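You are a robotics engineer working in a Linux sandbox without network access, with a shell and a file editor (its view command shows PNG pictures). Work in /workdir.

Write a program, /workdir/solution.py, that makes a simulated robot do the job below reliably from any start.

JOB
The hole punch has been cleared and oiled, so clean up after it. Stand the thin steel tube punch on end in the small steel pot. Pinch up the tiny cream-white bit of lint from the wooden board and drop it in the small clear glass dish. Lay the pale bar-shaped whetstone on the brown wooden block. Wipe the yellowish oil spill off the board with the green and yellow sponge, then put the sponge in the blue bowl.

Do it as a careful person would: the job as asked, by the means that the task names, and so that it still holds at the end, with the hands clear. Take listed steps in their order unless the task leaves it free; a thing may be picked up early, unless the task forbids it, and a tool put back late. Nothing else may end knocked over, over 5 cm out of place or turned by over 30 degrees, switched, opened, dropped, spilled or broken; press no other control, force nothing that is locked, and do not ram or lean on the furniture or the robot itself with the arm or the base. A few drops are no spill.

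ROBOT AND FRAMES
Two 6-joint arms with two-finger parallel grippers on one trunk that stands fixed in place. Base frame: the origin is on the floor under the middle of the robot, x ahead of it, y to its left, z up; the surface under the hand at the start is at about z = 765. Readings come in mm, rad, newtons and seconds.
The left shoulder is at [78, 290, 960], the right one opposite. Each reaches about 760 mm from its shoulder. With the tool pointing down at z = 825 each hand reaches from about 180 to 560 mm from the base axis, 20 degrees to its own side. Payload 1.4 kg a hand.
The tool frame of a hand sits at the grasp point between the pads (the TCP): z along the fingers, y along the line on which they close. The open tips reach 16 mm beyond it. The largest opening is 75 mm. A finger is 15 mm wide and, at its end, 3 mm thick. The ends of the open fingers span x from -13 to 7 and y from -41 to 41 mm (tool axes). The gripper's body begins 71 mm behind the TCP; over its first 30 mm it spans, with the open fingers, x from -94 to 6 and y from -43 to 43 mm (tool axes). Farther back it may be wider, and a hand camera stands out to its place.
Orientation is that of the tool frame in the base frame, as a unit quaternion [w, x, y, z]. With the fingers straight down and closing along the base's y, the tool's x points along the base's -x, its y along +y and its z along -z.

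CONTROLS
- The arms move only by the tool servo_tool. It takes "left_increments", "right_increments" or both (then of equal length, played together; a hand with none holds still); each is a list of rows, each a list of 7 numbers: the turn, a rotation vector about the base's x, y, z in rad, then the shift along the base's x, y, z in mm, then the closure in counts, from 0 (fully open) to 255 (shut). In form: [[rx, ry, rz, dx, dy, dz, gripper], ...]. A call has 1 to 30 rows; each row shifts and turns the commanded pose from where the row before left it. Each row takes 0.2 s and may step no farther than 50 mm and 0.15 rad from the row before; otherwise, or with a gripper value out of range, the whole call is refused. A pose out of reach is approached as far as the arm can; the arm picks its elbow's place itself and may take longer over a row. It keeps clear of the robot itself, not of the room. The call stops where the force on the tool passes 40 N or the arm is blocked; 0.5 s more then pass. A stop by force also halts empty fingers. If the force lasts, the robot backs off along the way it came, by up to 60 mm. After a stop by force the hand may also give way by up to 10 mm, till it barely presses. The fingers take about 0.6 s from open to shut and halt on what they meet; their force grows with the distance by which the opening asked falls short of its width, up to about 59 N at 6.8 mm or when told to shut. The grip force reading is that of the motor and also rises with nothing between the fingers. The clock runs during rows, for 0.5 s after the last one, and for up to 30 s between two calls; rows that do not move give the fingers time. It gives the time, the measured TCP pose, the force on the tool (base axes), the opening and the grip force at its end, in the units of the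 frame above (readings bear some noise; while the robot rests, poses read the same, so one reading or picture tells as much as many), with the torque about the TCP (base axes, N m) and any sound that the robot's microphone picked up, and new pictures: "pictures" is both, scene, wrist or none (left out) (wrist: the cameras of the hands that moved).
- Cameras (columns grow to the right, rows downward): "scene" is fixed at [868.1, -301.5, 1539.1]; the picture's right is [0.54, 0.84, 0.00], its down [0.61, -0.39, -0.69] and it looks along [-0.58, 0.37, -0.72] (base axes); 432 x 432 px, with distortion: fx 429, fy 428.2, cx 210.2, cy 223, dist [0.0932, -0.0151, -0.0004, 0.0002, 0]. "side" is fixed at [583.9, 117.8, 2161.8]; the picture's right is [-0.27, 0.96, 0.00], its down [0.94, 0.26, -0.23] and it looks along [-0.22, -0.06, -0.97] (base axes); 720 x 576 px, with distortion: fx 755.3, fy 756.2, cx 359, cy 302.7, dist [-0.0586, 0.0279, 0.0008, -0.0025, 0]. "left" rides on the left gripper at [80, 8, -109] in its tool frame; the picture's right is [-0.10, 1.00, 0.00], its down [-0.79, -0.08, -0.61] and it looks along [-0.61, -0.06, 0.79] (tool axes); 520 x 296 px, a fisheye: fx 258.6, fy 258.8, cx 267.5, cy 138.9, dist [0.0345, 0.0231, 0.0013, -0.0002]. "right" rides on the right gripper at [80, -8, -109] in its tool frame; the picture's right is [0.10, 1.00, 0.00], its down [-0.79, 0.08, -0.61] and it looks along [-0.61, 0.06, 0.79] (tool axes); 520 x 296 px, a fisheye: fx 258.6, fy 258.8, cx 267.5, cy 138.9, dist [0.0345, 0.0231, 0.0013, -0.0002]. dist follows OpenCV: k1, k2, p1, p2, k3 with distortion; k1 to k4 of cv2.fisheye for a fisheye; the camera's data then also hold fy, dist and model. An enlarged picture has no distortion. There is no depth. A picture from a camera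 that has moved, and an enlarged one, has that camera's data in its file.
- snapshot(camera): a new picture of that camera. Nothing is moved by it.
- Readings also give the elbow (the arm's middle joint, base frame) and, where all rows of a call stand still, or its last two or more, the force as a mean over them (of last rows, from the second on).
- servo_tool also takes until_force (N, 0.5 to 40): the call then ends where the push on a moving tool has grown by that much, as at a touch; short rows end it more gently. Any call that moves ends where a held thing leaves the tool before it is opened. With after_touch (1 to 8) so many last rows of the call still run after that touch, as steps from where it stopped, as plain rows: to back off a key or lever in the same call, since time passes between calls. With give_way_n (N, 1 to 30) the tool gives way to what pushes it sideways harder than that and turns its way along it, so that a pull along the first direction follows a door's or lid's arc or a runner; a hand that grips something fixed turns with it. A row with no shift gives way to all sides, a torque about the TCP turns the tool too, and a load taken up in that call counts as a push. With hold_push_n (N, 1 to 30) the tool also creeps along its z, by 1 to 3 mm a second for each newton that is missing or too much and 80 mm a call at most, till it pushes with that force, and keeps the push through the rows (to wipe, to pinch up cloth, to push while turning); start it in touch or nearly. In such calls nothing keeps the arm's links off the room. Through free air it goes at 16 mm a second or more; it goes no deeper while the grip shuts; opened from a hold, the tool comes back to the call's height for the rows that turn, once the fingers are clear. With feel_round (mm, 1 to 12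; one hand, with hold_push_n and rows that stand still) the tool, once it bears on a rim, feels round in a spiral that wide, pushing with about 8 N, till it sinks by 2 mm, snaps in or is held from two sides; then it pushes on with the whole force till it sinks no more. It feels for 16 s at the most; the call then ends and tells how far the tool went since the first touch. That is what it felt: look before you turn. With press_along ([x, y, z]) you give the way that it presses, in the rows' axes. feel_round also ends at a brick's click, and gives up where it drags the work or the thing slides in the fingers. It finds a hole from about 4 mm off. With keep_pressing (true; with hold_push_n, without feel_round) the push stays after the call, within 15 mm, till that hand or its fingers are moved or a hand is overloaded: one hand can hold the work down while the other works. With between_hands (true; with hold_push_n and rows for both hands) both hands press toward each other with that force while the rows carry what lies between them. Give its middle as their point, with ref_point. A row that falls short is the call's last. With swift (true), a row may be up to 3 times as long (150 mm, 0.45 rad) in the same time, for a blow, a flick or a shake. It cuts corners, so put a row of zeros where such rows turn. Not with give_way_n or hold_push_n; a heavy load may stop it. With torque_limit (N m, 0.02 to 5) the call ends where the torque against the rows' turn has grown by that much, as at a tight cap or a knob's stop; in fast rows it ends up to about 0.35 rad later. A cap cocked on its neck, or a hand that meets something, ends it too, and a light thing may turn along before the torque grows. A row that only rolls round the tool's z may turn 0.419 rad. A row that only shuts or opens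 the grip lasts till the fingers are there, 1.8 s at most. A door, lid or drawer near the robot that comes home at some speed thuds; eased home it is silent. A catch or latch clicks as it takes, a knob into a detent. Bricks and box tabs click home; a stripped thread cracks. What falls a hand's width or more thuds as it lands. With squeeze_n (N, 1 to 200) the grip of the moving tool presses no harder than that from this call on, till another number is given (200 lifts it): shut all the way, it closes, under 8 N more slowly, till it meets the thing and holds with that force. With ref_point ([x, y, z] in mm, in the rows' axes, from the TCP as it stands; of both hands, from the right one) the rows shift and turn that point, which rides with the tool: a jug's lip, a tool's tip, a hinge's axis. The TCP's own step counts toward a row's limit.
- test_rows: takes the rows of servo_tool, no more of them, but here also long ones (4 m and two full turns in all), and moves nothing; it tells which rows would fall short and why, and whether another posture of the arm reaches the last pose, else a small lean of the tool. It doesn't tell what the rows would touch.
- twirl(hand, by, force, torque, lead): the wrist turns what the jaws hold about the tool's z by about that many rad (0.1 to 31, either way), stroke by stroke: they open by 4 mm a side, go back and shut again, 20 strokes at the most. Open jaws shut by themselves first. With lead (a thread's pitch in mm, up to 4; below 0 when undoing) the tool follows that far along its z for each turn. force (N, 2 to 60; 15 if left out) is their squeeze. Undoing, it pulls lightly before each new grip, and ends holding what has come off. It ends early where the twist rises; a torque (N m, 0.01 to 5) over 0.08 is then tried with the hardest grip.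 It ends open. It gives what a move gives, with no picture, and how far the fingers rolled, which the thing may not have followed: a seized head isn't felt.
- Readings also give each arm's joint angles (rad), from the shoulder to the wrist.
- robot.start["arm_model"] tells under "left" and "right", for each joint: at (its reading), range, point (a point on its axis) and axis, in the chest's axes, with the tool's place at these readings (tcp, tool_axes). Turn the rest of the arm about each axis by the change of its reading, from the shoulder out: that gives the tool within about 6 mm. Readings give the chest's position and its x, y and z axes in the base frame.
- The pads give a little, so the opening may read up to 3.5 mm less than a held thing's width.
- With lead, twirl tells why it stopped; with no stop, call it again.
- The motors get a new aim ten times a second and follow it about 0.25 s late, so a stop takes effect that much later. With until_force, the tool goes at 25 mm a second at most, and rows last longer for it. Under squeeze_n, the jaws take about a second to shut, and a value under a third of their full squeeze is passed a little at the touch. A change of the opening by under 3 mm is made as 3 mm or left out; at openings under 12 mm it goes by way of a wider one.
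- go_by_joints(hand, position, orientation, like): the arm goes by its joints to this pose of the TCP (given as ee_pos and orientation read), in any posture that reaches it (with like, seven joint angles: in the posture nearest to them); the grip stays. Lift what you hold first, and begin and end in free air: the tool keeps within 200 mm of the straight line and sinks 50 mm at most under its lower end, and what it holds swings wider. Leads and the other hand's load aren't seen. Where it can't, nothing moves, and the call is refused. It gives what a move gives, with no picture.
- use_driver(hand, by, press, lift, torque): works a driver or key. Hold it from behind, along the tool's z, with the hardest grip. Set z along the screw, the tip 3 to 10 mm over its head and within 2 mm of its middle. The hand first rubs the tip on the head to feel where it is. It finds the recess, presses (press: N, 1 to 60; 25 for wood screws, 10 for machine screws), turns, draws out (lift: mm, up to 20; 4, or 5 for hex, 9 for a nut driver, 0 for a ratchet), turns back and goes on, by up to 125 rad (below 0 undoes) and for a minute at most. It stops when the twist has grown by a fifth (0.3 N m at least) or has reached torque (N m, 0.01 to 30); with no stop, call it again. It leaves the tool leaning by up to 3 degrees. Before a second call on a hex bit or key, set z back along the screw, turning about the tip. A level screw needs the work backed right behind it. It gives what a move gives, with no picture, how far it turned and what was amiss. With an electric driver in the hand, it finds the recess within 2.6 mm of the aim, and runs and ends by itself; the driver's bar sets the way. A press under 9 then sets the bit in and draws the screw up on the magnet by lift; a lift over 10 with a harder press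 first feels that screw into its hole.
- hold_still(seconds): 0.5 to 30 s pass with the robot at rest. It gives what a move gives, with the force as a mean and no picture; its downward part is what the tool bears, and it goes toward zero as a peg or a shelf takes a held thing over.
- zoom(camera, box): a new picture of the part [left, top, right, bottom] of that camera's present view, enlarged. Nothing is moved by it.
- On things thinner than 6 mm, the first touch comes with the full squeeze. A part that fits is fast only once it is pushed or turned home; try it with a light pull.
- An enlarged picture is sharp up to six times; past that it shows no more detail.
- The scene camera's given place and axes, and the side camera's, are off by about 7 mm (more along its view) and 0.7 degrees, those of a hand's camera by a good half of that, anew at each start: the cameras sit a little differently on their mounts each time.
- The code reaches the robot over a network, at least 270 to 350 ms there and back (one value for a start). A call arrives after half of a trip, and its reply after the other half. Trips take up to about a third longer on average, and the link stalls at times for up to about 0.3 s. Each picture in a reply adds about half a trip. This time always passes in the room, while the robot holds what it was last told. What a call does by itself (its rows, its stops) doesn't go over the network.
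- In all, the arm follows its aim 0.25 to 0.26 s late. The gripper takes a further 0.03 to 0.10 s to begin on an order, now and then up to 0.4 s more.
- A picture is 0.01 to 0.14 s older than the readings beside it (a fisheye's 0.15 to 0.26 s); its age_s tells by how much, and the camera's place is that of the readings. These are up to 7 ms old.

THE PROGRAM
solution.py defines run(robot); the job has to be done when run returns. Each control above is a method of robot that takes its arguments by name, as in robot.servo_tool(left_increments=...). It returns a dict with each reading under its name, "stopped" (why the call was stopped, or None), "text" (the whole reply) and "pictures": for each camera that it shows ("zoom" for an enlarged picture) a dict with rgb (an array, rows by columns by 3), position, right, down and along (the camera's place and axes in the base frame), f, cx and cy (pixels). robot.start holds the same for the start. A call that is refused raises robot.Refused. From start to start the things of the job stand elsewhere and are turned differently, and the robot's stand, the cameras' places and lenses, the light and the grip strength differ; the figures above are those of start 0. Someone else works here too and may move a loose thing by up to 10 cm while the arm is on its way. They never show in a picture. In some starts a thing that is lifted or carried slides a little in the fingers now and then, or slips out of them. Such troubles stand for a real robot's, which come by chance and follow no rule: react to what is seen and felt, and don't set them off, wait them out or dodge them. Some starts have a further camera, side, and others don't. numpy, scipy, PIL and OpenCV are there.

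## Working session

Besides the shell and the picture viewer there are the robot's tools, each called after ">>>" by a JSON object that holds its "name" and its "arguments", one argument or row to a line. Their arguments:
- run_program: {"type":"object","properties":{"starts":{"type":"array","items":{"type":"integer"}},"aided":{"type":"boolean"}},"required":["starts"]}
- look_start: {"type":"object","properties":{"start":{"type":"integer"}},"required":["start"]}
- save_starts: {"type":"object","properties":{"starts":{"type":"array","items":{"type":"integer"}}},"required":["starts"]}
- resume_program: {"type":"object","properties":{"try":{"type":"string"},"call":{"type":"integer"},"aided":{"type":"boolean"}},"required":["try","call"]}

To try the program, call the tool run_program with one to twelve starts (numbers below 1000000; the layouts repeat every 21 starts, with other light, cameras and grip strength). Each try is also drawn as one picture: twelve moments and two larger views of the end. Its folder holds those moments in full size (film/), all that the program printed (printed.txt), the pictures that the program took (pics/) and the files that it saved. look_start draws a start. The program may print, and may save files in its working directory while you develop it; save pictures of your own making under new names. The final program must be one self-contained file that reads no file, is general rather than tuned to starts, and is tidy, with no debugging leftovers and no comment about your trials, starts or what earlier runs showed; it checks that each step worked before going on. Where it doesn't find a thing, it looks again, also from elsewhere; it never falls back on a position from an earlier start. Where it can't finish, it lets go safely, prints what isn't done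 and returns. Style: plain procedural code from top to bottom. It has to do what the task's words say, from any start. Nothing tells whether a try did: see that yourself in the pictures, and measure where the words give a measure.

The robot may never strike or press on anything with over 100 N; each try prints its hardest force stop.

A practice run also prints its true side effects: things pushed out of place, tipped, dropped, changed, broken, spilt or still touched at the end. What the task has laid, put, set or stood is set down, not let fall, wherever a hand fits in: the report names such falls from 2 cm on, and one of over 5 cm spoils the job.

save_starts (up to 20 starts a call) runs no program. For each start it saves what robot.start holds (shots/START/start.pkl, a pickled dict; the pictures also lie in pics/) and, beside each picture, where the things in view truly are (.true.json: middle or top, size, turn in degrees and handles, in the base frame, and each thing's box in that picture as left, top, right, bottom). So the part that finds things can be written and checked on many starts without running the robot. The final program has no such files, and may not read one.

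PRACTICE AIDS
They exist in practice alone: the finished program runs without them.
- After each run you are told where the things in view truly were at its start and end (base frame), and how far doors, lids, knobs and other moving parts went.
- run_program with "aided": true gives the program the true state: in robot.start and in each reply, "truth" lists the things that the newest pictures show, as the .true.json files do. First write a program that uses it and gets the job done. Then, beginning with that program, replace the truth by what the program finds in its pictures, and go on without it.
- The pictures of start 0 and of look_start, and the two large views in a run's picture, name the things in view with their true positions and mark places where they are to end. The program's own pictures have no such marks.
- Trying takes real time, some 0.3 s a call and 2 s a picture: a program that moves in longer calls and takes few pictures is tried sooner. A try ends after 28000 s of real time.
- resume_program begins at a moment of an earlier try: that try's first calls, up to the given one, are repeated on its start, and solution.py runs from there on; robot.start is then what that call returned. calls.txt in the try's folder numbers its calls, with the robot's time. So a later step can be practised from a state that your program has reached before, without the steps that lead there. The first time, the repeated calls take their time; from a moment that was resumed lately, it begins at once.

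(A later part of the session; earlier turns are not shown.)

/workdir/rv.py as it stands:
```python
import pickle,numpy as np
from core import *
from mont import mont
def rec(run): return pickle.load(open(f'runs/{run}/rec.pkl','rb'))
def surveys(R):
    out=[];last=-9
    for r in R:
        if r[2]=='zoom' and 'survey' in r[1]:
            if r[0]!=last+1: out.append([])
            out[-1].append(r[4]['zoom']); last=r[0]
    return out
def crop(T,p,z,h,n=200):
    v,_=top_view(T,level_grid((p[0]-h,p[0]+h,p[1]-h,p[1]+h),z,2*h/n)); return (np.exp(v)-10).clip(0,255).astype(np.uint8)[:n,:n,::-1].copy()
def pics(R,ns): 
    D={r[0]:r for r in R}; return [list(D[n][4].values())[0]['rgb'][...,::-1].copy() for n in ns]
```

>>> {"name": "run_program", "arguments": {
  "starts": [872333,107373,120310,132324,145891,157989,172021,184960,197481,211300,224021]
}}

```text
start 872333: the program ran to its end; ended at 298 s after 143 calls; force stops 0; side effects: none; picture: runs/072_start872333/film.png
truly, at the start (base frame, mm): fine hole punch middle [318.0, -290.0, 768.0], turned 64.0 degrees; tool pot middle [513.0, -260.0, 790.0], turned -23.0 degrees; glass dish middle [450.0, -37.0, 774.0], turned -90.0 degrees; whetstone middle [549.0, 80.0, 788.0], turned 0.0 degrees; burnishing block middle [514.0, -146.0, 776.0], turned 26.0 degrees; sponge middle [305.0, 262.0, 781.0]; water bowl middle [482.0, 255.0, 793.0], turned 140.0 degrees; stitched belt middle [365.0, -520.0, 775.0], its own corners [[344.0, -34.0, 766.0], [300.0, -1016.0, 770.0], [416.0, -793.0, 779.0], [379.0, -366.0, 766.0]], 100% lying open; cobbler's hammer middle [451.0, -448.0, 778.0], turned 46.0 degrees; belt blank middle [438.0, -615.0, 734.0], its own corners [[861.0, -614.0,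 771.0], [223.0, -616.0, 758.0], [226.0, -535.0, 464.0], [862.0, -632.0, 772.0]], 100% lying open; belt blank middle [444.0, -607.0, 728.0], its own corners [[797.0, -580.0, 768.0], [197.0, -585.0, 436.0], [216.0, -633.0, 751.0], [886.0, -604.0, 770.0]], 100% lying open; belt blank middle [459.0, -572.0, 726.0], its own corners [[577.0, -539.0, 781.0], [411.0, -604.0, 797.0], [239.0, -529.0, 424.0], [911.0, -578.0, 764.0]], 100% lying open; belt blank middle [456.0, -609.0, 737.0], its own corners [[869.0, -587.0, 766.0], [245.0, -559.0, 505.0], [245.0, -577.0, 502.0], [629.0, -624.0, 767.0]], 100% lying open; belt blank middle [449.0, -634.0, 731.0], its own corners [[875.0, -622.0, 770.0], [226.0, -528.0, 482.0], [219.0, -627.0, 671.0], [758.0, -656.0, 767.0]], 100% lying open; belt blank middle [450.0, -612.0, 722.0], its own corners [[891.0, -607.0, 768.0], [234.0, -499.0, 433.0], [234.0, -516.0, 427.0], [892.0, -624.0, 762.0]], 100% lying open; belt blank middle [464.0, -625.0, 736.0], its own corners [[900.0, -619.0, 766.0], [231.0, -523.0, 506.0], [231.0, -539.0, 499.0], [657.0, -648.0, 766.0]], 100% lying open
truly, at the end (base frame, mm): fine hole punch middle [529.0, -259.0, 807.0], turned 2.0 degrees; tool pot middle [513.0, -260.0, 790.0], turned -23.0 degrees; bit of lint middle [454.0, -36.0, 773.0], turned -87.0 degrees; glass dish middle [450.0, -37.0, 774.0], turned -90.0 degrees; whetstone middle [509.0, -147.0, 809.0], turned 15.0 degrees; burnishing block middle [514.0, -146.0, 776.0], turned 26.0 degrees; sponge middle [483.0, 254.0, 799.0]; water bowl middle [482.0, 255.0, 793.0], turned 140.0 degrees; stitched belt middle [365.0, -520.0, 775.0], its own corners [[344.0, -34.0, 766.0], [300.0, -1016.0, 770.0], [416.0, -793.0, 779.0], [379.0,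 -366.0, 766.0]], 100% lying open; brown paper middle [370.0, 751.0, 769.0], its own corners [[298.0, 810.0, 774.0], [338.0, 676.0, 780.0], [428.0, 687.0, 785.0], [413.0, 835.0, 774.0]], 100% lying open; belt blank middle [438.0, -615.0, 734.0], its own corners [[861.0, -614.0, 771.0], [223.0, -616.0, 758.0], [226.0, -535.0, 464.0], [862.0, -632.0, 772.0]], 100% lying open; belt blank middle [444.0, -607.0, 728.0], its own corners [[797.0, -580.0, 768.0], [197.0, -585.0, 436.0], [216.0, -633.0, 751.0], [886.0, -604.0, 770.0]], 100% lying open; belt blank middle [424.0, -657.0, 721.0], its own corners [[850.0, -634.0, 773.0], [190.0, -617.0, 418.0], [195.0, -668.0, 715.0], [420.0, -681.0, 779.0]], 100% lying open; cobbler's hammer middle [451.0, -448.0, 778.0], turned 46.0 degrees; belt blank middle [459.0, -572.0, 726.0], its own corners [[577.0, -539.0, 781.0], [411.0, -604.0, 797.0], [239.0, -529.0, 424.0], [911.0, -578.0, 764.0]], 100% lying open; belt blank middle [456.0, -609.0, 737.0], its own corners [[869.0, -587.0, 766.0], [245.0, -559.0, 505.0], [245.0, -577.0, 502.0], [629.0, -624.0, 767.0]], 100% lying open
truly, parts that move: spark wheel turns from 0 (shut) to 360 (open) degrees: -0 at the start, -0 to -0 on the way, -0 at the end; gas lever slides from 0 (shut) to 3 (open) mm: -0 at the start, -0 to -0 on the way, -0 at the end
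All done.

start 107373: the program ran to its end; ended at 500 s after 260 calls; force stops 0; side effects: none; picture: runs/072_start107373/film.png
truly, at the start (base frame, mm): fine hole punch middle [268.0, -240.0, 768.0], turned 64.0 degrees; tool pot middle [512.0, -213.0, 790.0], turned -179.0 degrees; glass dish middle [400.0, 13.0, 774.0], turned -90.0 degrees; whetstone middle [499.0, 130.0, 788.0], turned 0.0 degrees; burnishing block middle [466.0, -103.0, 776.0], turned 20.0 degrees; sponge middle [289.0, 298.0, 781.0]; water bowl middle [460.0, 305.0, 793.0], turned -153.0 degrees; looped strap middle [509.0, -283.0, 773.0], its own corners [[160.0, -205.0, 763.0], [385.0, -581.0, 791.0], [666.0, -328.0, 765.0], [667.0, -163.0, 766.0]], 96% lying open; cobbler's hammer middle [401.0, -398.0, 778.0], turned 46.0 degrees; steel rule middle [484.0, 448.0, 762.0], turned 14.0 degrees; lighter middle [620.0, 300.0, 770.0], turned -90.0 degrees; leather scrap middle [640.0, 210.0, 766.0], turned -90.0 degrees; oily skewer middle [620.0, -50.0, 766.0], turned -90.0 degrees
truly, at the end (base frame, mm): fine hole punch middle [529.0, -210.0, 807.0], turned 12.0 degrees; tool pot middle [512.0, -213.0, 790.0], turned -179.0 degrees; bit of lint middle [407.0, 11.0, 773.0], turned -83.0 degrees; glass dish middle [400.0, 13.0, 774.0], turned -90.0 degrees; whetstone middle [469.0, -102.0, 809.0], turned -28.0 degrees; burnishing block middle [466.0, -103.0, 776.0], turned 20.0 degrees; sponge middle [460.0, 309.0, 798.0]; water bowl middle [460.0, 305.0, 793.0], turned -153.0 degrees; stitched belt middle [315.0, -470.0, 775.0], its own corners [[294.0, 16.0, 766.0], [250.0, -966.0, 770.0], [366.0, -743.0, 779.0], [329.0, -316.0, 766.0]], 100%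 lying open; belt blank middle [388.0, -565.0, 734.0], its own corners [[811.0, -564.0, 771.0], [173.0, -566.0, 758.0], [176.0, -485.0, 464.0], [812.0, -582.0, 772.0]], 100% lying open; belt blank middle [394.0, -557.0, 728.0], its own corners [[747.0, -530.0, 768.0], [147.0, -535.0, 436.0], [166.0, -583.0, 751.0], [836.0, -554.0, 770.0]], 100% lying open; belt blank middle [374.0, -607.0, 721.0], its own corners [[800.0, -584.0, 773.0], [140.0, -567.0, 418.0], [145.0, -618.0, 715.0], [370.0, -631.0, 779.0]], 100% lying open; belt blank middle [406.0, -559.0, 737.0], its own corners [[819.0, -537.0, 766.0], [195.0, -509.0, 505.0], [195.0, -527.0, 502.0], [579.0, -574.0, 767.0]], 100% lying open; belt blank middle [399.0, -584.0, 731.0], its own corners [[825.0, -572.0, 770.0], [176.0, -478.0, 482.0], [169.0, -577.0, 671.0], [708.0, -606.0, 767.0]], 100% lying open; belt blank middle [398.0, -621.0, 730.0], its own corners [[815.0, -594.0, 772.0], [132.0, -584.0, 436.0], [130.0, -634.0, 670.0], [300.0, -658.0, 782.0]], 100% lying open; belt blank middle [395.0, -591.0, 724.0], its own corners [[848.0, -605.0, 771.0], [160.0, -516.0, 409.0], [153.0, -532.0, 406.0], [487.0, -618.0, 779.0]], 100% lying open
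truly, parts that move: spark wheel turns from 0 (shut) to 360 (open) degrees: -0 at the start, -0 to -0 on the way, -0 at the end; gas lever slides from 0 (shut) to 3 (open) mm: -0 at the start, -0 to -0 on the way, -0 at the end
Setback with the sponge: the sponge left the fingers
Setback with the sponge: the sponge left the fingers
Setback with the sponge: the sponge left the fingers
Setback with the sponge: the sponge left the fingers
Setback with the sponge: the sponge left the fingers
All done.

start 120310: the program ran to its end; ended at 318 s after 160 calls; force stops 0; side effects: none; picture: runs/072_start120310/film.png
truly, at the start (base frame, mm): fine hole punch middle [318.0, -190.0, 768.0], turned 64.0 degrees; tool pot middle [548.0, -146.0, 793.0], turned 143.0 degrees; glass dish middle [450.0, 63.0, 774.0], turned -90.0 degrees; whetstone middle [549.0, 180.0, 788.0], turned 0.0 degrees; burnishing block middle [610.0, 2.0, 776.0], turned 80.0 degrees; sponge middle [316.0, 381.0, 781.0]; water bowl middle [498.0, 316.0, 793.0], turned -7.0 degrees; cobbler's hammer middle [451.0, -348.0, 778.0], turned 46.0 degrees; looped strap middle [557.0, -236.0, 773.0], its own corners [[205.0, -161.0, 762.0], [435.0, -531.0, 791.0], [718.0, -282.0, 765.0], [710.0, -125.0, 766.0]], 93% lying open; steel rule middle [534.0, 498.0, 762.0], turned 14.0 degrees; stitched belt middle [365.0, -420.0, 775.0], its own corners [[344.0, 66.0, 766.0], [300.0, -916.0, 770.0], [416.0, -693.0, 779.0], [379.0, -266.0, 766.0]], 100% lying open; lighter middle [670.0, 350.0, 770.0], turned -90.0 degrees; leather scrap middle [690.0, 260.0, 766.0], turned -90.0 degrees
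truly, at the end (base frame, mm): fine hole punch middle [568.0, -152.0, 809.0], turned -20.0 degrees; tool pot middle [550.0, -145.0, 793.0], turned 145.0 degrees; bit of lint middle [452.0, 67.0, 773.0], turned -85.0 degrees; glass dish middle [449.0, 65.0, 774.0], turned -86.0 degrees; whetstone middle [608.0, 6.0, 809.0], turned -27.0 degrees; burnishing block middle [610.0, 2.0, 776.0], turned 80.0 degrees; sponge middle [498.0, 316.0, 801.0]; water bowl middle [498.0, 316.0, 793.0], turned -7.0 degrees; stitched belt middle [365.0, -420.0, 775.0], its own corners [[344.0, 66.0, 766.0], [300.0, -916.0, 770.0], [416.0, -693.0, 779.0], [379.0, -266.0, 766.0]], 100% lying open; belt blank middle [401.0, -598.0, 716.0], its own corners [[669.0, -448.0, 785.0], [174.0, -558.0, 366.0], [582.0, -668.0, 777.0], [650.0, -658.0, 778.0]], 99% lying open; belt blank middle [424.0, -557.0, 721.0], its own corners [[850.0, -534.0, 773.0], [190.0, -517.0, 418.0], [195.0, -568.0, 715.0], [420.0, -581.0, 779.0]], 100% lying open; belt blank middle [438.0, -515.0, 734.0], its own corners [[861.0, -514.0, 771.0], [223.0, -516.0, 758.0], [226.0, -435.0, 464.0], [862.0, -532.0, 772.0]], 100% lying open; belt blank middle [448.0, -571.0, 730.0], its own corners [[865.0, -544.0, 772.0], [182.0, -534.0, 436.0], [180.0, -584.0, 670.0], [350.0, -608.0, 782.0]], 100% lying open; belt blank middle [444.0, -507.0, 728.0], its own corners [[797.0, -480.0, 768.0], [197.0, -485.0, 436.0], [216.0, -533.0, 751.0], [886.0, -504.0, 770.0]], 100% lying open; belt blank middle [437.0, -572.0, 720.0], its own corners [[870.0, -575.0, 769.0], [216.0, -452.0, 442.0], [295.0, -613.0, 772.0], [751.0, -607.0, 767.0]], 100% lying open; belt blank middle [435.0, -598.0, 721.0], its own corners [[861.0, -589.0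, 770.0], [194.0, -517.0, 441.0], [193.0, -534.0, 436.0], [775.0, -630.0, 766.0]], 100% lying open
truly, parts that move: spark wheel turns from 0 (shut) to 360 (open) degrees: -0 at the start, -0 to -0 on the way, -0 at the end; gas lever slides from 0 (shut) to 3 (open) mm: -0 at the start, -0 to -0 on the way, -0 at the end
All done.

start 132324: the program ran to its end; ended at 415 s after 198 calls; force stops 0; side effects: none; picture: runs/072_start132324/film.png
truly, at the start (base frame, mm): fine hole punch middle [318.0, -190.0, 768.0], turned 64.0 degrees; tool pot middle [461.0, -94.0, 790.0], turned -163.0 degrees; glass dish middle [450.0, 63.0, 774.0], turned -90.0 degrees; whetstone middle [549.0, 180.0, 788.0], turned 0.0 degrees; burnishing block middle [598.0, -47.0, 776.0], turned -161.0 degrees; sponge middle [366.0, 390.0, 781.0]; water bowl middle [546.0, 365.0, 793.0], turned -111.0 degrees; steel rule middle [534.0, 498.0, 762.0], turned 14.0 degrees; lighter middle [670.0, 350.0, 770.0], turned -90.0 degrees; leather scrap middle [690.0, 260.0, 766.0], turned -90.0 degrees; looped strap middle [559.0, -233.0, 773.0], its own corners [[210.0, -155.0, 763.0], [435.0, -531.0, 791.0], [716.0, -277.0, 765.0], [717.0, -113.0, 766.0]], 96% lying open; cobbler's hammer middle [451.0, -348.0, 778.0], turned 47.0 degrees
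truly, at the end (base frame, mm): fine hole punch middle [475.0, -87.0, 807.0], turned 22.0 degrees; tool pot middle [461.0, -94.0, 790.0], turned -163.0 degrees; glass dish middle [450.0, 63.0, 774.0], turned -90.0 degrees; whetstone middle [601.0, -50.0, 809.0], turned -36.0 degrees; burnishing block middle [598.0, -47.0, 776.0], turned -161.0 degrees; sponge middle [547.0, 364.0, 799.0]; water bowl middle [546.0, 365.0, 793.0], turned -111.0 degrees; stitched belt middle [365.0, -420.0, 775.0], its own corners [[344.0, 66.0, 766.0], [300.0, -916.0, 770.0], [416.0, -693.0, 779.0], [380.0, -266.0, 766.0]], 100% lying open; belt blank middle [438.0, -515.0, 734.0], its own corners [[861.0, -513.0, 771.0], [223.0, -516.0, 758.0], [226.0, -435.0, 464.0], [862.0, -531.0, 772.0]], 100% lying open; belt blank middle [424.0, -557.0, 721.0], its own corners [[850.0, -534.0, 773.0], [190.0, -517.0, 418.0], [195.0, -568.0, 715.0], [420.0, -581.0, 779.0]], 100% lying open; belt blank middle [401.0, -598.0, 716.0], its own corners [[669.0, -448.0, 785.0], [174.0, -558.0, 366.0], [582.0, -668.0, 777.0], [650.0, -657.0, 778.0]], 99% lying open; belt blank middle [444.0, -507.0, 728.0], its own corners [[798.0, -480.0, 768.0], [197.0, -485.0, 436.0], [216.0, -533.0, 751.0], [887.0, -504.0, 770.0]], 100% lying open; belt blank middle [448.0, -571.0, 730.0], its own corners [[865.0, -544.0, 772.0], [182.0, -534.0, 436.0], [180.0, -584.0, 670.0], [350.0, -608.0, 782.0]], 100% lying open; belt blank middle [450.0, -534.0, 731.0], its own corners [[876.0, -522.0, 770.0], [226.0, -428.0, 482.0], [219.0, -527.0, 671.0], [758.0, -556.0, 767.0]], 100% lying open; belt blank middle [437.0, -572.0, 720.0], its own corners [[870.0, -574.0, 769.0], [216.0, -452.0, 442.0], [295.0, -613.0, 772.0],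 [751.0, -607.0, 767.0]], 100% lying open; belt blank middle [445.0, -541.0, 724.0], its own corners [[899.0, -555.0, 771.0], [210.0, -466.0, 409.0], [203.0, -482.0, 406.0], [537.0, -568.0, 779.0]], 100% lying open
truly, parts that move: gas lever slides from 0 (shut) to 3 (open) mm: -0 at the start, -0 to -0 on the way, -0 at the end; spark wheel turns from 0 (shut) to 360 (open) degrees: -0 at the start, -0 to -0 on the way, -0 at the end
Setback with the lint: the lint is not between the fingers
Setback with the lint: the lint left the fingers
All done.

start 145891: the program ran to its end; ended at 1296 s after 386 calls; force stops 0; side effects: none; picture: runs/072_start145891/film.png
truly, at the start (base frame, mm): fine hole punch middle [368.0, -240.0, 768.0], turned 64.0 degrees; tool pot middle [636.0, -212.0, 790.0], turned -137.0 degrees; glass dish middle [500.0, 13.0, 774.0], turned -90.0 degrees; whetstone middle [599.0, 130.0, 788.0], turned 0.0 degrees; burnishing block middle [666.0, -61.0, 776.0], turned -104.0 degrees; sponge middle [403.0, 272.0, 781.0]; water bowl middle [601.0, 286.0, 793.0], turned -26.0 degrees
truly, at the end (base frame, mm): fine hole punch middle [424.0, -216.0, 770.0], turned 42.0 degrees; tool pot middle [636.0, -212.0, 790.0], turned -137.0 degrees; bit of lint middle [507.0, 10.0, 773.0], turned -76.0 degrees; glass dish middle [500.0, 13.0, 774.0], turned -90.0 degrees; whetstone middle [669.0, -62.0, 809.0], turned -32.0 degrees; burnishing block middle [666.0, -61.0, 776.0], turned -104.0 degrees; sponge middle [602.0, 285.0, 799.0]; water bowl middle [601.0, 286.0, 793.0], turned -26.0 degrees; stitched belt middle [416.0, -470.0, 775.0], its own corners [[394.0, 16.0, 766.0], [350.0, -966.0, 770.0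], [466.0, -743.0, 779.0], [430.0, -316.0, 766.0]], 100% lying open; belt blank middle [451.0, -648.0, 716.0], its own corners [[719.0, -498.0, 785.0], [224.0, -608.0, 366.0], [632.0, -718.0, 777.0], [700.0, -708.0, 778.0]], 99% lying open; belt blank middle [488.0, -565.0, 734.0], its own corners [[911.0, -564.0, 771.0], [273.0, -566.0, 758.0], [276.0, -485.0, 464.0], [912.0, -582.0, 772.0]], 100% lying open; belt blank middle [474.0, -607.0, 721.0], its own corners [[900.0, -584.0, 773.0], [240.0, -567.0, 418.0], [245.0, -618.0, 715.0], [470.0, -631.0, 779.0]], 100% lying open; belt blank middle [494.0, -557.0, 728.0], its own corners [[847.0, -530.0, 768.0], [247.0, -535.0, 436.0], [266.0, -583.0, 751.0], [936.0, -554.0, 770.0]], 100% lying open; belt blank middle [498.0, -621.0, 730.0], its own corners [[915.0, -594.0, 772.0], [232.0, -584.0, 436.0], [230.0, -634.0, 670.0], [400.0, -658.0, 782.0]], 100% lying open; belt blank middle [495.0, -591.0, 724.0], its own corners [[948.0, -605.0, 771.0], [260.0, -516.0, 409.0], [253.0, -532.0, 406.0], [587.0, -618.0, 779.0]], 100% lying open; belt blank middle [499.0, -584.0, 731.0], its own corners [[925.0, -572.0, 770.0], [276.0, -478.0, 482.0], [269.0, -577.0, 671.0], [808.0, -606.0, 767.0]], 100% lying open
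truly, parts that move: gas lever slides from 0 (shut) to 3 (open) mm: -0 at the start, -0 to -0 on the way, -0 at the end; spark wheel turns from 0 (shut) to 360 (open) degrees: -0 at the start, -0 to -0 on the way, -0 at the end
Setback with the punch: the punch left the fingers
Setback with the punch: the punch seems to have been moved
Setback with the punch: the punch is nowhere to be seen
Setback with the punch: the punch is not between the fingers
Setback with the punch: the punch or the pot is out of reach
Setback with the punch: the punch or the pot is out of reach
Setback with the punch: the punch or the pot is out of reach
Setback with the punch: the punch or the pot is out of reach
Not done: the punch is not at the pot

start 157989: the program ran to its end; ended at 330 s after 152 calls; force stops 0; side effects: none; picture: runs/072_start157989/film.png
truly, at the start (base frame, mm): fine hole punch middle [268.0, -190.0, 768.0], turned 64.0 degrees; tool pot middle [417.0, -98.0, 790.0], turned 160.0 degrees; glass dish middle [400.0, 63.0, 774.0], turned -90.0 degrees; whetstone middle [499.0, 180.0, 788.0], turned 0.0 degrees; burnishing block middle [547.0, -2.0, 776.0], turned 88.0 degrees; sponge middle [319.0, 374.0, 781.0]; water bowl middle [515.0, 328.0, 793.0], turned 92.0 degrees; looped strap middle [509.0, -233.0, 773.0], its own corners [[160.0, -155.0, 763.0], [385.0, -531.0, 791.0], [666.0, -277.0, 765.0], [667.0, -113.0, 766.0]], 96% lying open; steel rule middle [484.0, 498.0, 762.0], turned 14.0 degrees; cobbler's hammer middle [401.0, -348.0, 778.0], turned 46.0 degrees; lighter middle [620.0, 350.0, 770.0], turned -90.0 degrees; leather scrap middle [640.0, 260.0, 766.0], turned -90.0 degrees; oily skewer middle [620.0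, 0.0, 766.0], turned -90.0 degrees; scrap of card middle [583.0, 484.0, 760.0], its own corners [[519.0, 490.0, 760.0], [524.0, 458.0, 760.0], [648.0, 477.0, 760.0], [643.0, 510.0, 760.0]], 100% lying open
truly, at the end (base frame, mm): fine hole punch middle [431.0, -88.0, 807.0], turned 42.0 degrees; tool pot middle [417.0, -98.0, 790.0], turned 160.0 degrees; glass dish middle [400.0, 63.0, 774.0], turned -90.0 degrees; whetstone middle [548.0, 1.0, 809.0], turned -32.0 degrees; burnishing block middle [547.0, -2.0, 776.0], turned 88.0 degrees; sponge middle [515.0, 328.0, 800.0]; water bowl middle [515.0, 328.0, 793.0], turned 92.0 degrees; stitched belt middle [315.0, -420.0, 775.0], its own corners [[294.0, 66.0, 766.0], [250.0, -916.0, 770.0], [366.0, -693.0, 779.0], [329.0, -266.0, 766.0]], 100% lying open; belt blank middle [388.0, -515.0, 734.0], its own corners [[811.0, -514.0, 771.0], [173.0, -516.0, 758.0], [176.0, -435.0, 464.0], [812.0, -532.0, 772.0]], 100% lying open; belt blank middle [374.0, -557.0, 721.0], its own corners [[800.0, -534.0, 773.0], [140.0, -517.0, 418.0], [145.0, -568.0, 715.0], [370.0, -581.0, 779.0]], 100% lying open; belt blank middle [351.0, -598.0, 716.0], its own corners [[619.0, -448.0, 785.0], [124.0, -558.0, 366.0], [532.0, -668.0, 777.0], [600.0, -658.0, 778.0]], 99% lying open; belt blank middle [398.0, -571.0, 730.0], its own corners [[815.0, -544.0, 772.0], [132.0, -534.0, 436.0], [130.0, -584.0, 670.0], [300.0, -608.0, 782.0]], 100% lying open; belt blank middle [394.0, -507.0, 728.0], its own corners [[747.0, -480.0, 768.0], [147.0, -485.0, 436.0], [166.0, -533.0, 751.0], [836.0, -504.0, 770.0]], 100% lying open; belt blank middle [400.0, -534.0, 731.0], its own corners [[826.0, -522.0, 770.0], [176.0, -428.0, 482.0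], [169.0, -527.0, 671.0], [708.0, -556.0, 767.0]], 100% lying open; belt blank middle [387.0, -572.0, 720.0], its own corners [[820.0, -575.0, 769.0], [166.0, -452.0, 442.0], [245.0, -613.0, 772.0], [701.0, -607.0, 767.0]], 100% lying open; belt blank middle [395.0, -541.0, 724.0], its own corners [[848.0, -555.0, 771.0], [160.0, -466.0, 409.0], [153.0, -482.0, 406.0], [487.0, -568.0, 779.0]], 100% lying open
truly, parts that move: spark wheel turns from 0 (shut) to 360 (open) degrees: -0 at the start, -0 to -0 on the way, -0 at the end; gas lever slides from 0 (shut) to 3 (open) mm: -0 at the start, -0 to -0 on the way, -0 at the end
All done.

start 172021: the program ran to its end; ended at 309 s after 157 calls; force stops 0; side effects: none; picture: runs/072_start172021/film.png
truly, at the start (base frame, mm): fine hole punch middle [368.0, -290.0, 768.0], turned 64.0 degrees; tool pot middle [516.0, -263.0, 791.0], turned -150.0 degrees; glass dish middle [500.0, -37.0, 774.0], turned -90.0 degrees; whetstone middle [599.0, 80.0, 788.0], turned 0.0 degrees; burnishing block middle [632.0, -100.0, 776.0], turned 20.0 degrees; sponge middle [429.0, 243.0, 781.0]; water bowl middle [601.0, 203.0, 793.0], turned 174.0 degrees; stitched belt middle [415.0, -520.0, 775.0], its own corners [[394.0, -34.0, 766.0], [350.0, -1016.0, 770.0], [466.0, -793.0, 779.0], [429.0, -366.0, 766.0]], 100% lying open; cobbler's hammer middle [501.0, -448.0, 778.0], turned 46.0 degrees; belt blank middle [488.0, -615.0, 734.0], its own corners [[911.0, -614.0, 771.0], [273.0, -616.0, 758.0], [276.0, -535.0, 464.0], [912.0, -632.0, 772.0]], 100% lying open; belt blank middle [494.0, -607.0, 728.0], its own corners [[847.0, -580.0, 768.0], [247.0, -585.0, 436.0], [266.0, -633.0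, 751.0], [936.0, -604.0, 770.0]], 100% lying open; belt blank middle [509.0, -572.0, 726.0], its own corners [[627.0, -539.0, 781.0], [461.0, -604.0, 797.0], [289.0, -529.0, 424.0], [961.0, -578.0, 764.0]], 100% lying open; belt blank middle [506.0, -609.0, 737.0], its own corners [[919.0, -587.0, 766.0], [295.0, -559.0, 505.0], [295.0, -577.0, 502.0], [679.0, -624.0, 767.0]], 100% lying open; belt blank middle [499.0, -634.0, 731.0], its own corners [[925.0, -622.0, 770.0], [276.0, -528.0, 482.0], [269.0, -627.0, 671.0], [808.0, -656.0, 767.0]], 100% lying open; belt blank middle [500.0, -612.0, 722.0], its own corners [[941.0, -607.0, 768.0], [284.0, -499.0, 433.0], [284.0, -516.0, 427.0], [942.0, -624.0, 762.0]], 100% lying open; belt blank middle [474.0, -657.0, 721.0], its own corners [[900.0, -634.0, 773.0], [240.0, -617.0, 418.0], [245.0, -668.0, 715.0], [470.0, -681.0, 779.0]], 100% lying open
truly, at the end (base frame, mm): fine hole punch middle [533.0, -267.0, 808.0], turned -10.0 degrees; tool pot middle [517.0, -263.0, 791.0], turned -149.0 degrees; bit of lint middle [504.0, -37.0, 773.0], turned -80.0 degrees; glass dish middle [499.0, -36.0, 774.0], turned -87.0 degrees; whetstone middle [626.0, -97.0, 809.0], turned 19.0 degrees; burnishing block middle [632.0, -100.0, 776.0], turned 20.0 degrees; sponge middle [603.0, 203.0, 798.0]; water bowl middle [601.0, 203.0, 793.0], turned 174.0 degrees; stitched belt middle [415.0, -520.0, 775.0], its own corners [[394.0, -34.0, 766.0], [350.0, -1016.0, 770.0], [466.0, -793.0, 779.0], [429.0, -366.0, 766.0]], 100% lying open; brown paper middle [420.0, 751.0, 769.0], its own corners [[348.0, 810.0, 774.0], [388.0, 676.0, 780.0], [478.0, 687.0, 785.0], [463.0, 835.0, 774.0]], 100% lying open; belt blank middle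 [488.0, -615.0, 734.0], its own corners [[911.0, -614.0, 771.0], [273.0, -616.0, 758.0], [276.0, -535.0, 464.0], [912.0, -632.0, 772.0]], 100% lying open; belt blank middle [494.0, -607.0, 728.0], its own corners [[847.0, -580.0, 768.0], [247.0, -585.0, 436.0], [266.0, -633.0, 751.0], [936.0, -604.0, 770.0]], 100% lying open; belt blank middle [474.0, -657.0, 721.0], its own corners [[900.0, -634.0, 773.0], [240.0, -617.0, 418.0], [245.0, -668.0, 715.0], [470.0, -681.0, 779.0]], 100% lying open; belt blank middle [451.0, -698.0, 716.0], its own corners [[718.0, -548.0, 785.0], [224.0, -658.0, 366.0], [632.0, -768.0, 777.0], [700.0, -758.0, 778.0]], 99% lying open; belt blank middle [499.0, -634.0, 731.0], its own corners [[925.0, -622.0, 770.0], [276.0, -528.0, 482.0], [269.0, -627.0, 671.0], [808.0, -656.0, 767.0]], 100% lying open; belt blank middle [506.0, -609.0, 737.0], its own corners [[919.0, -587.0, 766.0], [295.0, -559.0, 505.0], [295.0, -577.0, 502.0], [679.0, -624.0, 767.0]], 100% lying open
truly, parts that move: spark wheel turns from 0 (shut) to 360 (open) degrees: -0 at the start, -0 to -0 on the way, -0 at the end; gas lever slides from 0 (shut) to 3 (open) mm: -0 at the start, -0 to -0 on the way, -0 at the end
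All done.

start 184960: the program ran to its end; ended at 386 s after 212 calls; force stops 0; side effects: none; picture: runs/072_start184960/film.png
truly, at the start (base frame, mm): fine hole punch middle [368.0, -190.0, 768.0], turned 64.0 degrees; tool pot middle [635.0, -185.0, 790.0], turned 13.0 degrees; glass dish middle [500.0, 63.0, 774.0], turned -90.0 degrees; whetstone middle [599.0, 180.0, 788.0], turned 0.0 degrees; burnishing block middle [601.0, -35.0, 776.0], turned -105.0 degrees; sponge middle [350.0, 361.0, 781.0]; water bowl middle [603.0, 348.0, 793.0], turned 19.0 degrees; cobbler's hammer middle [501.0, -348.0, 778.0], turned 46.0 degrees; looped strap middle [609.0, -233.0, 773.0], its own corners [[260.0, -155.0, 763.0], [485.0, -531.0, 791.0], [766.0, -278.0, 765.0], [767.0, -113.0, 766.0]], 96% lying open; stitched belt middle [415.0, -420.0, 775.0], its own corners [[394.0, 66.0, 766.0], [350.0, -916.0, 770.0], [466.0, -693.0, 779.0], [429.0, -266.0, 766.0]], 100% lying open; steel rule middle [584.0, 498.0, 762.0], turned 14.0 degrees
truly, at the end (base frame, mm): fine hole punch middle [651.0, -182.0, 807.0], turned 11.0 degrees; tool pot middle [635.0, -185.0, 790.0], turned 13.0 degrees; glass dish middle [500.0, 63.0, 774.0], turned -90.0 degrees; whetstone middle [598.0, -35.0, 809.0], turned -15.0 degrees; burnishing block middle [601.0, -35.0, 776.0], turned -105.0 degrees; sponge middle [604.0, 347.0, 799.0]; water bowl middle [603.0, 348.0, 793.0], turned 19.0 degrees; stitched belt middle [415.0, -420.0, 775.0], its own corners [[394.0, 66.0, 766.0], [350.0, -916.0, 770.0], [466.0, -693.0, 779.0], [429.0, -266.0, 766.0]], 100% lying open; belt blank middle [451.0, -598.0, 716.0], its own corners [[719.0, -448.0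, 785.0], [224.0, -558.0, 366.0], [632.0, -668.0, 777.0], [700.0, -658.0, 778.0]], 99% lying open; belt blank middle [474.0, -557.0, 721.0], its own corners [[900.0, -534.0, 773.0], [240.0, -517.0, 418.0], [245.0, -568.0, 715.0], [470.0, -581.0, 779.0]], 100% lying open; belt blank middle [488.0, -515.0, 734.0], its own corners [[911.0, -514.0, 771.0], [273.0, -516.0, 758.0], [276.0, -435.0, 464.0], [912.0, -532.0, 772.0]], 100% lying open; belt blank middle [498.0, -571.0, 730.0], its own corners [[915.0, -544.0, 772.0], [232.0, -534.0, 436.0], [230.0, -584.0, 670.0], [400.0, -608.0, 782.0]], 100% lying open; belt blank middle [494.0, -507.0, 728.0], its own corners [[847.0, -480.0, 768.0], [247.0, -485.0, 436.0], [266.0, -533.0, 751.0], [936.0, -504.0, 770.0]], 100% lying open; belt blank middle [487.0, -572.0, 720.0], its own corners [[920.0, -575.0, 769.0], [266.0, -452.0, 442.0], [345.0, -613.0, 772.0], [801.0, -607.0, 767.0]], 100% lying open; belt blank middle [485.0, -598.0, 721.0], its own corners [[911.0, -589.0, 770.0], [244.0, -517.0, 441.0], [243.0, -534.0, 436.0], [825.0, -630.0, 766.0]], 100% lying open; belt blank middle [495.0, -541.0, 724.0], its own corners [[948.0, -555.0, 771.0], [260.0, -466.0, 409.0], [253.0, -482.0, 406.0], [587.0, -568.0, 779.0]], 100% lying open
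truly, parts that move: spark wheel turns from 0 (shut) to 360 (open) degrees: -0 at the start, -0 to -0 on the way, -0 at the end; gas lever slides from 0 (shut) to 3 (open) mm: -0 at the start, -0 to -0 on the way, -0 at the end
Setback with the sponge: the sponge left the fingers
All done.

start 197481: the program ran to its end; ended at 364 s after 176 calls; force stops 0; side effects: none; picture: runs/072_start197481/film.png
truly, at the start (base frame, mm): fine hole punch middle [368.0, -240.0, 768.0], turned 64.0 degrees; tool pot middle [511.0, -217.0, 790.0], turned -17.0 degrees; glass dish middle [500.0, 13.0, 774.0], turned -90.0 degrees; whetstone middle [599.0, 130.0, 788.0], turned 0.0 degrees; burnishing block middle [636.0, -95.0, 776.0], turned -9.0 degrees; sponge middle [326.0, 261.0, 781.0]; water bowl middle [570.0, 236.0, 793.0], turned -178.0 degrees
truly, at the end (base frame, mm): fine hole punch middle [530.0, -214.0, 808.0], turned 12.0 degrees; tool pot middle [511.0, -217.0, 790.0], turned -17.0 degrees; bit of lint middle [502.0, 14.0, 773.0], turned -79.0 degrees; glass dish middle [500.0, 13.0, 774.0], turned -90.0 degrees; whetstone middle [636.0, -93.0, 809.0], turned -36.0 degrees; burnishing block middle [636.0, -95.0, 776.0], turned -9.0 degrees; sponge middle [569.0, 252.0, 800.0]; water bowl middle [568.0, 252.0, 793.0], turned 174.0 degrees; stitched belt middle [415.0, -470.0, 775.0], its own corners [[394.0, 16.0, 766.0], [350.0, -966.0, 770.0], [466.0, -743.0, 779.0], [429.0, -316.0, 766.0]], 100% lying open; belt blank middle [488.0, -565.0, 734.0], its own corners [[911.0, -564.0, 771.0], [273.0, -566.0, 758.0], [276.0, -485.0, 464.0], [912.0, -582.0, 772.0]], 100% lying open; belt blank middle [474.0, -607.0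, 721.0], its own corners [[900.0, -584.0, 773.0], [240.0, -567.0, 418.0], [245.0, -618.0, 715.0], [470.0, -631.0, 779.0]], 100% lying open; belt blank middle [451.0, -648.0, 716.0], its own corners [[719.0, -498.0, 785.0], [224.0, -608.0, 366.0], [632.0, -718.0, 777.0], [700.0, -708.0, 778.0]], 99% lying open; belt blank middle [494.0, -557.0, 728.0], its own corners [[847.0, -530.0, 768.0], [247.0, -535.0, 436.0], [266.0, -583.0, 751.0], [936.0, -554.0, 770.0]], 100% lying open; belt blank middle [498.0, -621.0, 730.0], its own corners [[915.0, -594.0, 772.0], [232.0, -584.0, 436.0], [230.0, -634.0, 670.0], [400.0, -658.0, 782.0]], 100% lying open; belt blank middle [495.0, -591.0, 724.0], its own corners [[948.0, -605.0, 771.0], [260.0, -516.0, 409.0], [253.0, -532.0, 406.0], [587.0, -618.0, 779.0]], 100% lying open; belt blank middle [499.0, -584.0, 731.0], its own corners [[925.0, -572.0, 770.0], [276.0, -478.0, 482.0], [269.0, -577.0, 671.0], [808.0, -606.0, 767.0]], 100% lying open
Setback with the stone: the fingers do not go down beside the stone
All done.

start 211300: the program ran to its end; ended at 282 s after 142 calls; force stops 0; side effects: none; picture: runs/072_start211300/film.png
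truly, at the start (base frame, mm): fine hole punch middle [318.0, -290.0, 768.0], turned 64.0 degrees; tool pot middle [526.0, -244.0, 792.0], turned 32.0 degrees; glass dish middle [450.0, -37.0, 774.0], turned -90.0 degrees; whetstone middle [549.0, 80.0, 788.0], turned 0.0 degrees; burnishing block middle [566.0, -90.0, 776.0], turned 152.0 degrees; sponge middle [309.0, 284.0, 781.0]; water bowl middle [537.0, 247.0, 793.0], turned 154.0 degrees
truly, at the end (base frame, mm): fine hole punch middle [541.0, -248.0, 807.0], turned -9.0 degrees; tool pot middle [526.0, -244.0, 792.0], turned 32.0 degrees; bit of lint middle [452.0, -39.0, 773.0], turned -85.0 degrees; glass dish middle [450.0, -37.0, 774.0], turned -90.0 degrees; whetstone middle [565.0, -91.0, 809.0], turned 20.0 degrees; burnishing block middle [566.0, -90.0, 776.0], turned 152.0 degrees; sponge middle [538.0, 246.0, 800.0]; water bowl middle [537.0, 247.0, 793.0], turned 153.0 degrees; stitched belt middle [365.0, -520.0, 775.0], its own corners [[344.0, -34.0, 766.0], [300.0, -1016.0, 770.0], [416.0, -793.0, 779.0], [380.0, -366.0, 766.0]], 100% lying open; belt blank middle [438.0, -615.0, 734.0], its own corners [[861.0, -613.0, 771.0], [223.0, -616.0, 758.0], [226.0, -535.0, 464.0], [862.0, -631.0, 772.0]], 100% lying open; belt blank middle [444.0, -607.0, 728.0], its own corners [[798.0, -580.0, 768.0], [197.0, -585.0, 436.0], [216.0, -633.0, 751.0], [887.0, -604.0, 770.0]], 100% lying open; belt blank middle [424.0, -657.0, 721.0], its own corners [[850.0, -634.0, 773.0], [190.0, -617.0, 418.0], [195.0, -668.0, 715.0], [420.0, -681.0, 779.0]], 100% lying open; belt blank middle [456.0, -609.0, 737.0], its own corners [[869.0, -587.0, 766.0], [245.0, -559.0, 505.0], [245.0, -577.0, 502.0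], [629.0, -624.0, 767.0]], 100% lying open; belt blank middle [459.0, -572.0, 726.0], its own corners [[577.0, -538.0, 781.0], [411.0, -604.0, 797.0], [239.0, -529.0, 424.0], [911.0, -578.0, 764.0]], 100% lying open; cobbler's hammer middle [451.0, -448.0, 778.0], turned 47.0 degrees; belt blank middle [450.0, -634.0, 731.0], its own corners [[876.0, -622.0, 770.0], [226.0, -528.0, 482.0], [219.0, -627.0, 671.0], [758.0, -656.0, 767.0]], 100% lying open
truly, parts that move: spark wheel turns from 0 (shut) to 360 (open) degrees: -0 at the start, -0 to -0 on the way, -0 at the end; gas lever slides from 0 (shut) to 3 (open) mm: -0 at the start, -0 to -0 on the way, -0 at the end
All done.

start 224021: the program ran to its end; ended at 325 s after 153 calls; force stops 0; side effects: none; picture: runs/072_start224021/film.png
truly, at the start (base frame, mm): fine hole punch middle [318.0, -290.0, 768.0], turned 64.0 degrees; tool pot middle [513.0, -260.0, 790.0], turned -23.0 degrees; glass dish middle [450.0, -37.0, 774.0], turned -90.0 degrees; whetstone middle [549.0, 80.0, 788.0], turned 0.0 degrees; burnishing block middle [514.0, -146.0, 776.0], turned 26.0 degrees; sponge middle [305.0, 262.0, 781.0]; water bowl middle [482.0, 255.0, 793.0], turned 140.0 degrees; stitched belt middle [365.0, -520.0, 775.0], its own corners [[344.0, -34.0, 766.0], [300.0, -1016.0, 770.0], [416.0, -793.0, 779.0], [379.0, -366.0, 766.0]], 100% lying open; cobbler's hammer middle [451.0, -448.0, 778.0], turned 46.0 degrees; belt blank middle [438.0, -615.0, 734.0], its own corners [[861.0, -614.0, 771.0], [223.0, -616.0, 758.0], [226.0, -535.0, 464.0], [862.0, -632.0, 772.0]], 100% lying open; belt blank middle [444.0, -607.0, 728.0], its own corners [[797.0, -580.0,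 768.0], [197.0, -585.0, 436.0], [216.0, -633.0, 751.0], [886.0, -604.0, 770.0]], 100% lying open; belt blank middle [459.0, -572.0, 726.0], its own corners [[577.0, -539.0, 781.0], [411.0, -604.0, 797.0], [239.0, -529.0, 424.0], [911.0, -578.0, 764.0]], 100% lying open; belt blank middle [456.0, -609.0, 737.0], its own corners [[869.0, -587.0, 766.0], [245.0, -559.0, 505.0], [245.0, -577.0, 502.0], [629.0, -624.0, 767.0]], 100% lying open; belt blank middle [449.0, -634.0, 731.0], its own corners [[875.0, -622.0, 770.0], [226.0, -528.0, 482.0], [219.0, -627.0, 671.0], [758.0, -656.0, 767.0]], 100% lying open; belt blank middle [450.0, -612.0, 722.0], its own corners [[891.0, -607.0, 768.0], [234.0, -499.0, 433.0], [234.0, -516.0, 427.0], [892.0, -624.0, 762.0]], 100% lying open; belt blank middle [464.0, -625.0, 736.0], its own corners [[900.0, -619.0, 766.0], [231.0, -523.0, 506.0], [231.0, -539.0, 499.0], [657.0, -648.0, 766.0]], 100% lying open
truly, at the end (base frame, mm): fine hole punch middle [529.0, -257.0, 807.0], turned 5.0 degrees; tool pot middle [513.0, -260.0, 790.0], turned -23.0 degrees; bit of lint middle [454.0, -37.0, 773.0], turned -85.0 degrees; glass dish middle [450.0, -37.0, 774.0], turned -90.0 degrees; whetstone middle [510.0, -139.0, 809.0], turned 20.0 degrees; burnishing block middle [514.0, -146.0, 776.0], turned 26.0 degrees; sponge middle [483.0, 254.0, 800.0]; water bowl middle [482.0, 255.0, 793.0], turned 140.0 degrees; stitched belt middle [365.0, -520.0, 775.0], its own corners [[344.0, -34.0, 766.0], [300.0, -1016.0, 770.0], [416.0, -793.0, 779.0], [379.0, -366.0, 766.0]], 100% lying open; belt blank middle [438.0, -615.0, 734.0], its own corners [[861.0, -614.0, 771.0], [223.0, -616.0, 758.0], [226.0, -535.0, 464.0], [862.0,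 -632.0, 772.0]], 100% lying open; belt blank middle [444.0, -607.0, 728.0], its own corners [[797.0, -580.0, 768.0], [197.0, -585.0, 436.0], [216.0, -633.0, 751.0], [886.0, -604.0, 770.0]], 100% lying open; belt blank middle [424.0, -657.0, 721.0], its own corners [[850.0, -634.0, 773.0], [190.0, -617.0, 418.0], [195.0, -668.0, 715.0], [420.0, -681.0, 779.0]], 100% lying open; belt blank middle [456.0, -609.0, 737.0], its own corners [[869.0, -587.0, 766.0], [245.0, -559.0, 505.0], [245.0, -577.0, 502.0], [629.0, -624.0, 767.0]], 100% lying open; belt blank middle [449.0, -634.0, 731.0], its own corners [[875.0, -622.0, 770.0], [226.0, -528.0, 482.0], [219.0, -627.0, 671.0], [758.0, -656.0, 767.0]], 100% lying open; brown paper middle [370.0, 751.0, 769.0], its own corners [[298.0, 810.0, 774.0], [338.0, 676.0, 780.0], [428.0, 687.0, 785.0], [413.0, 835.0, 774.0]], 100% lying open; belt blank middle [401.0, -698.0, 716.0], its own corners [[668.0, -548.0, 785.0], [174.0, -658.0, 366.0], [582.0, -768.0, 777.0], [650.0, -758.0, 778.0]], 99% lying open
truly, parts that move: spark wheel turns from 0 (shut) to 360 (open) degrees: -0 at the start, -0 to -0 on the way, -0 at the end; gas lever slides from 0 (shut) to 3 (open) mm: -0 at the start, -0 to -0 on the way, -0 at the end
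Setback with the punch: the punch seems to have been moved
All done.
```

```bash
cd /workdir && export OMP_NUM_THREADS=1 OPENBLAS_NUM_THREADS=1 && python fin2.py $(ls runs | grep '^072')
```

```text
(no output)
```

View /workdir/v/a.png

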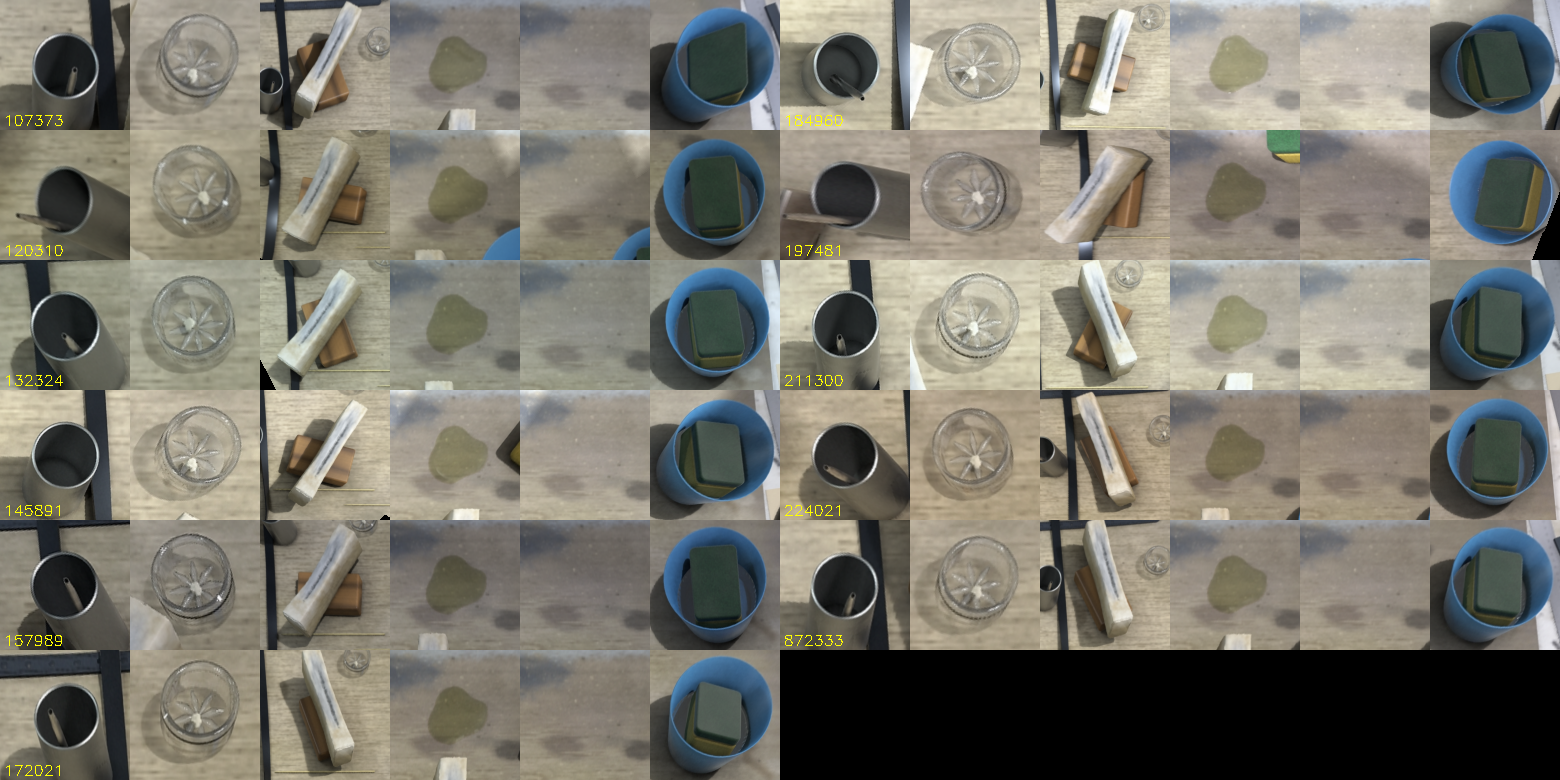

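View /workdir/runs/072_start145891/film.png

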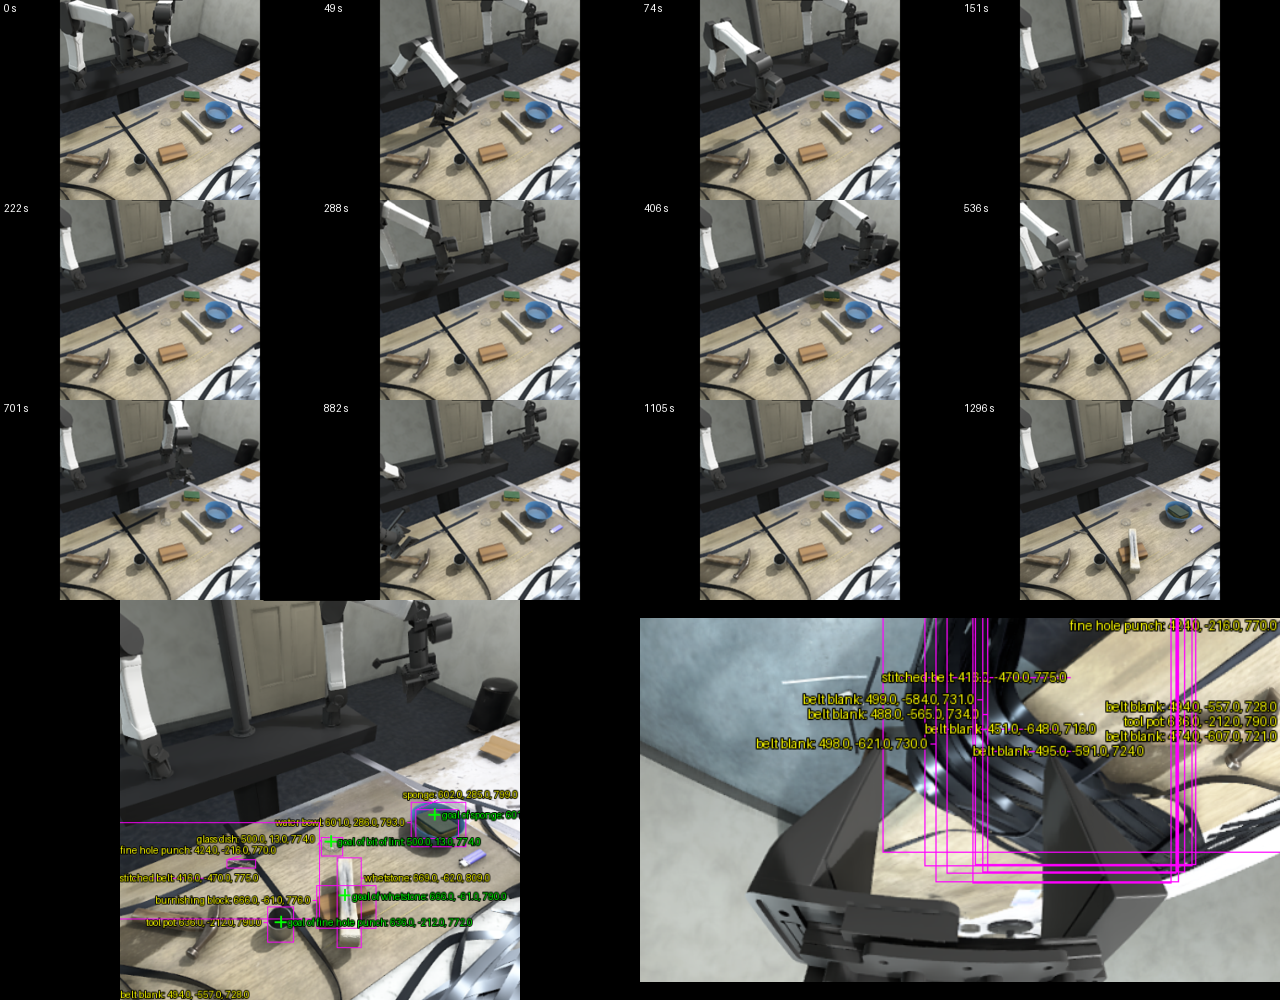

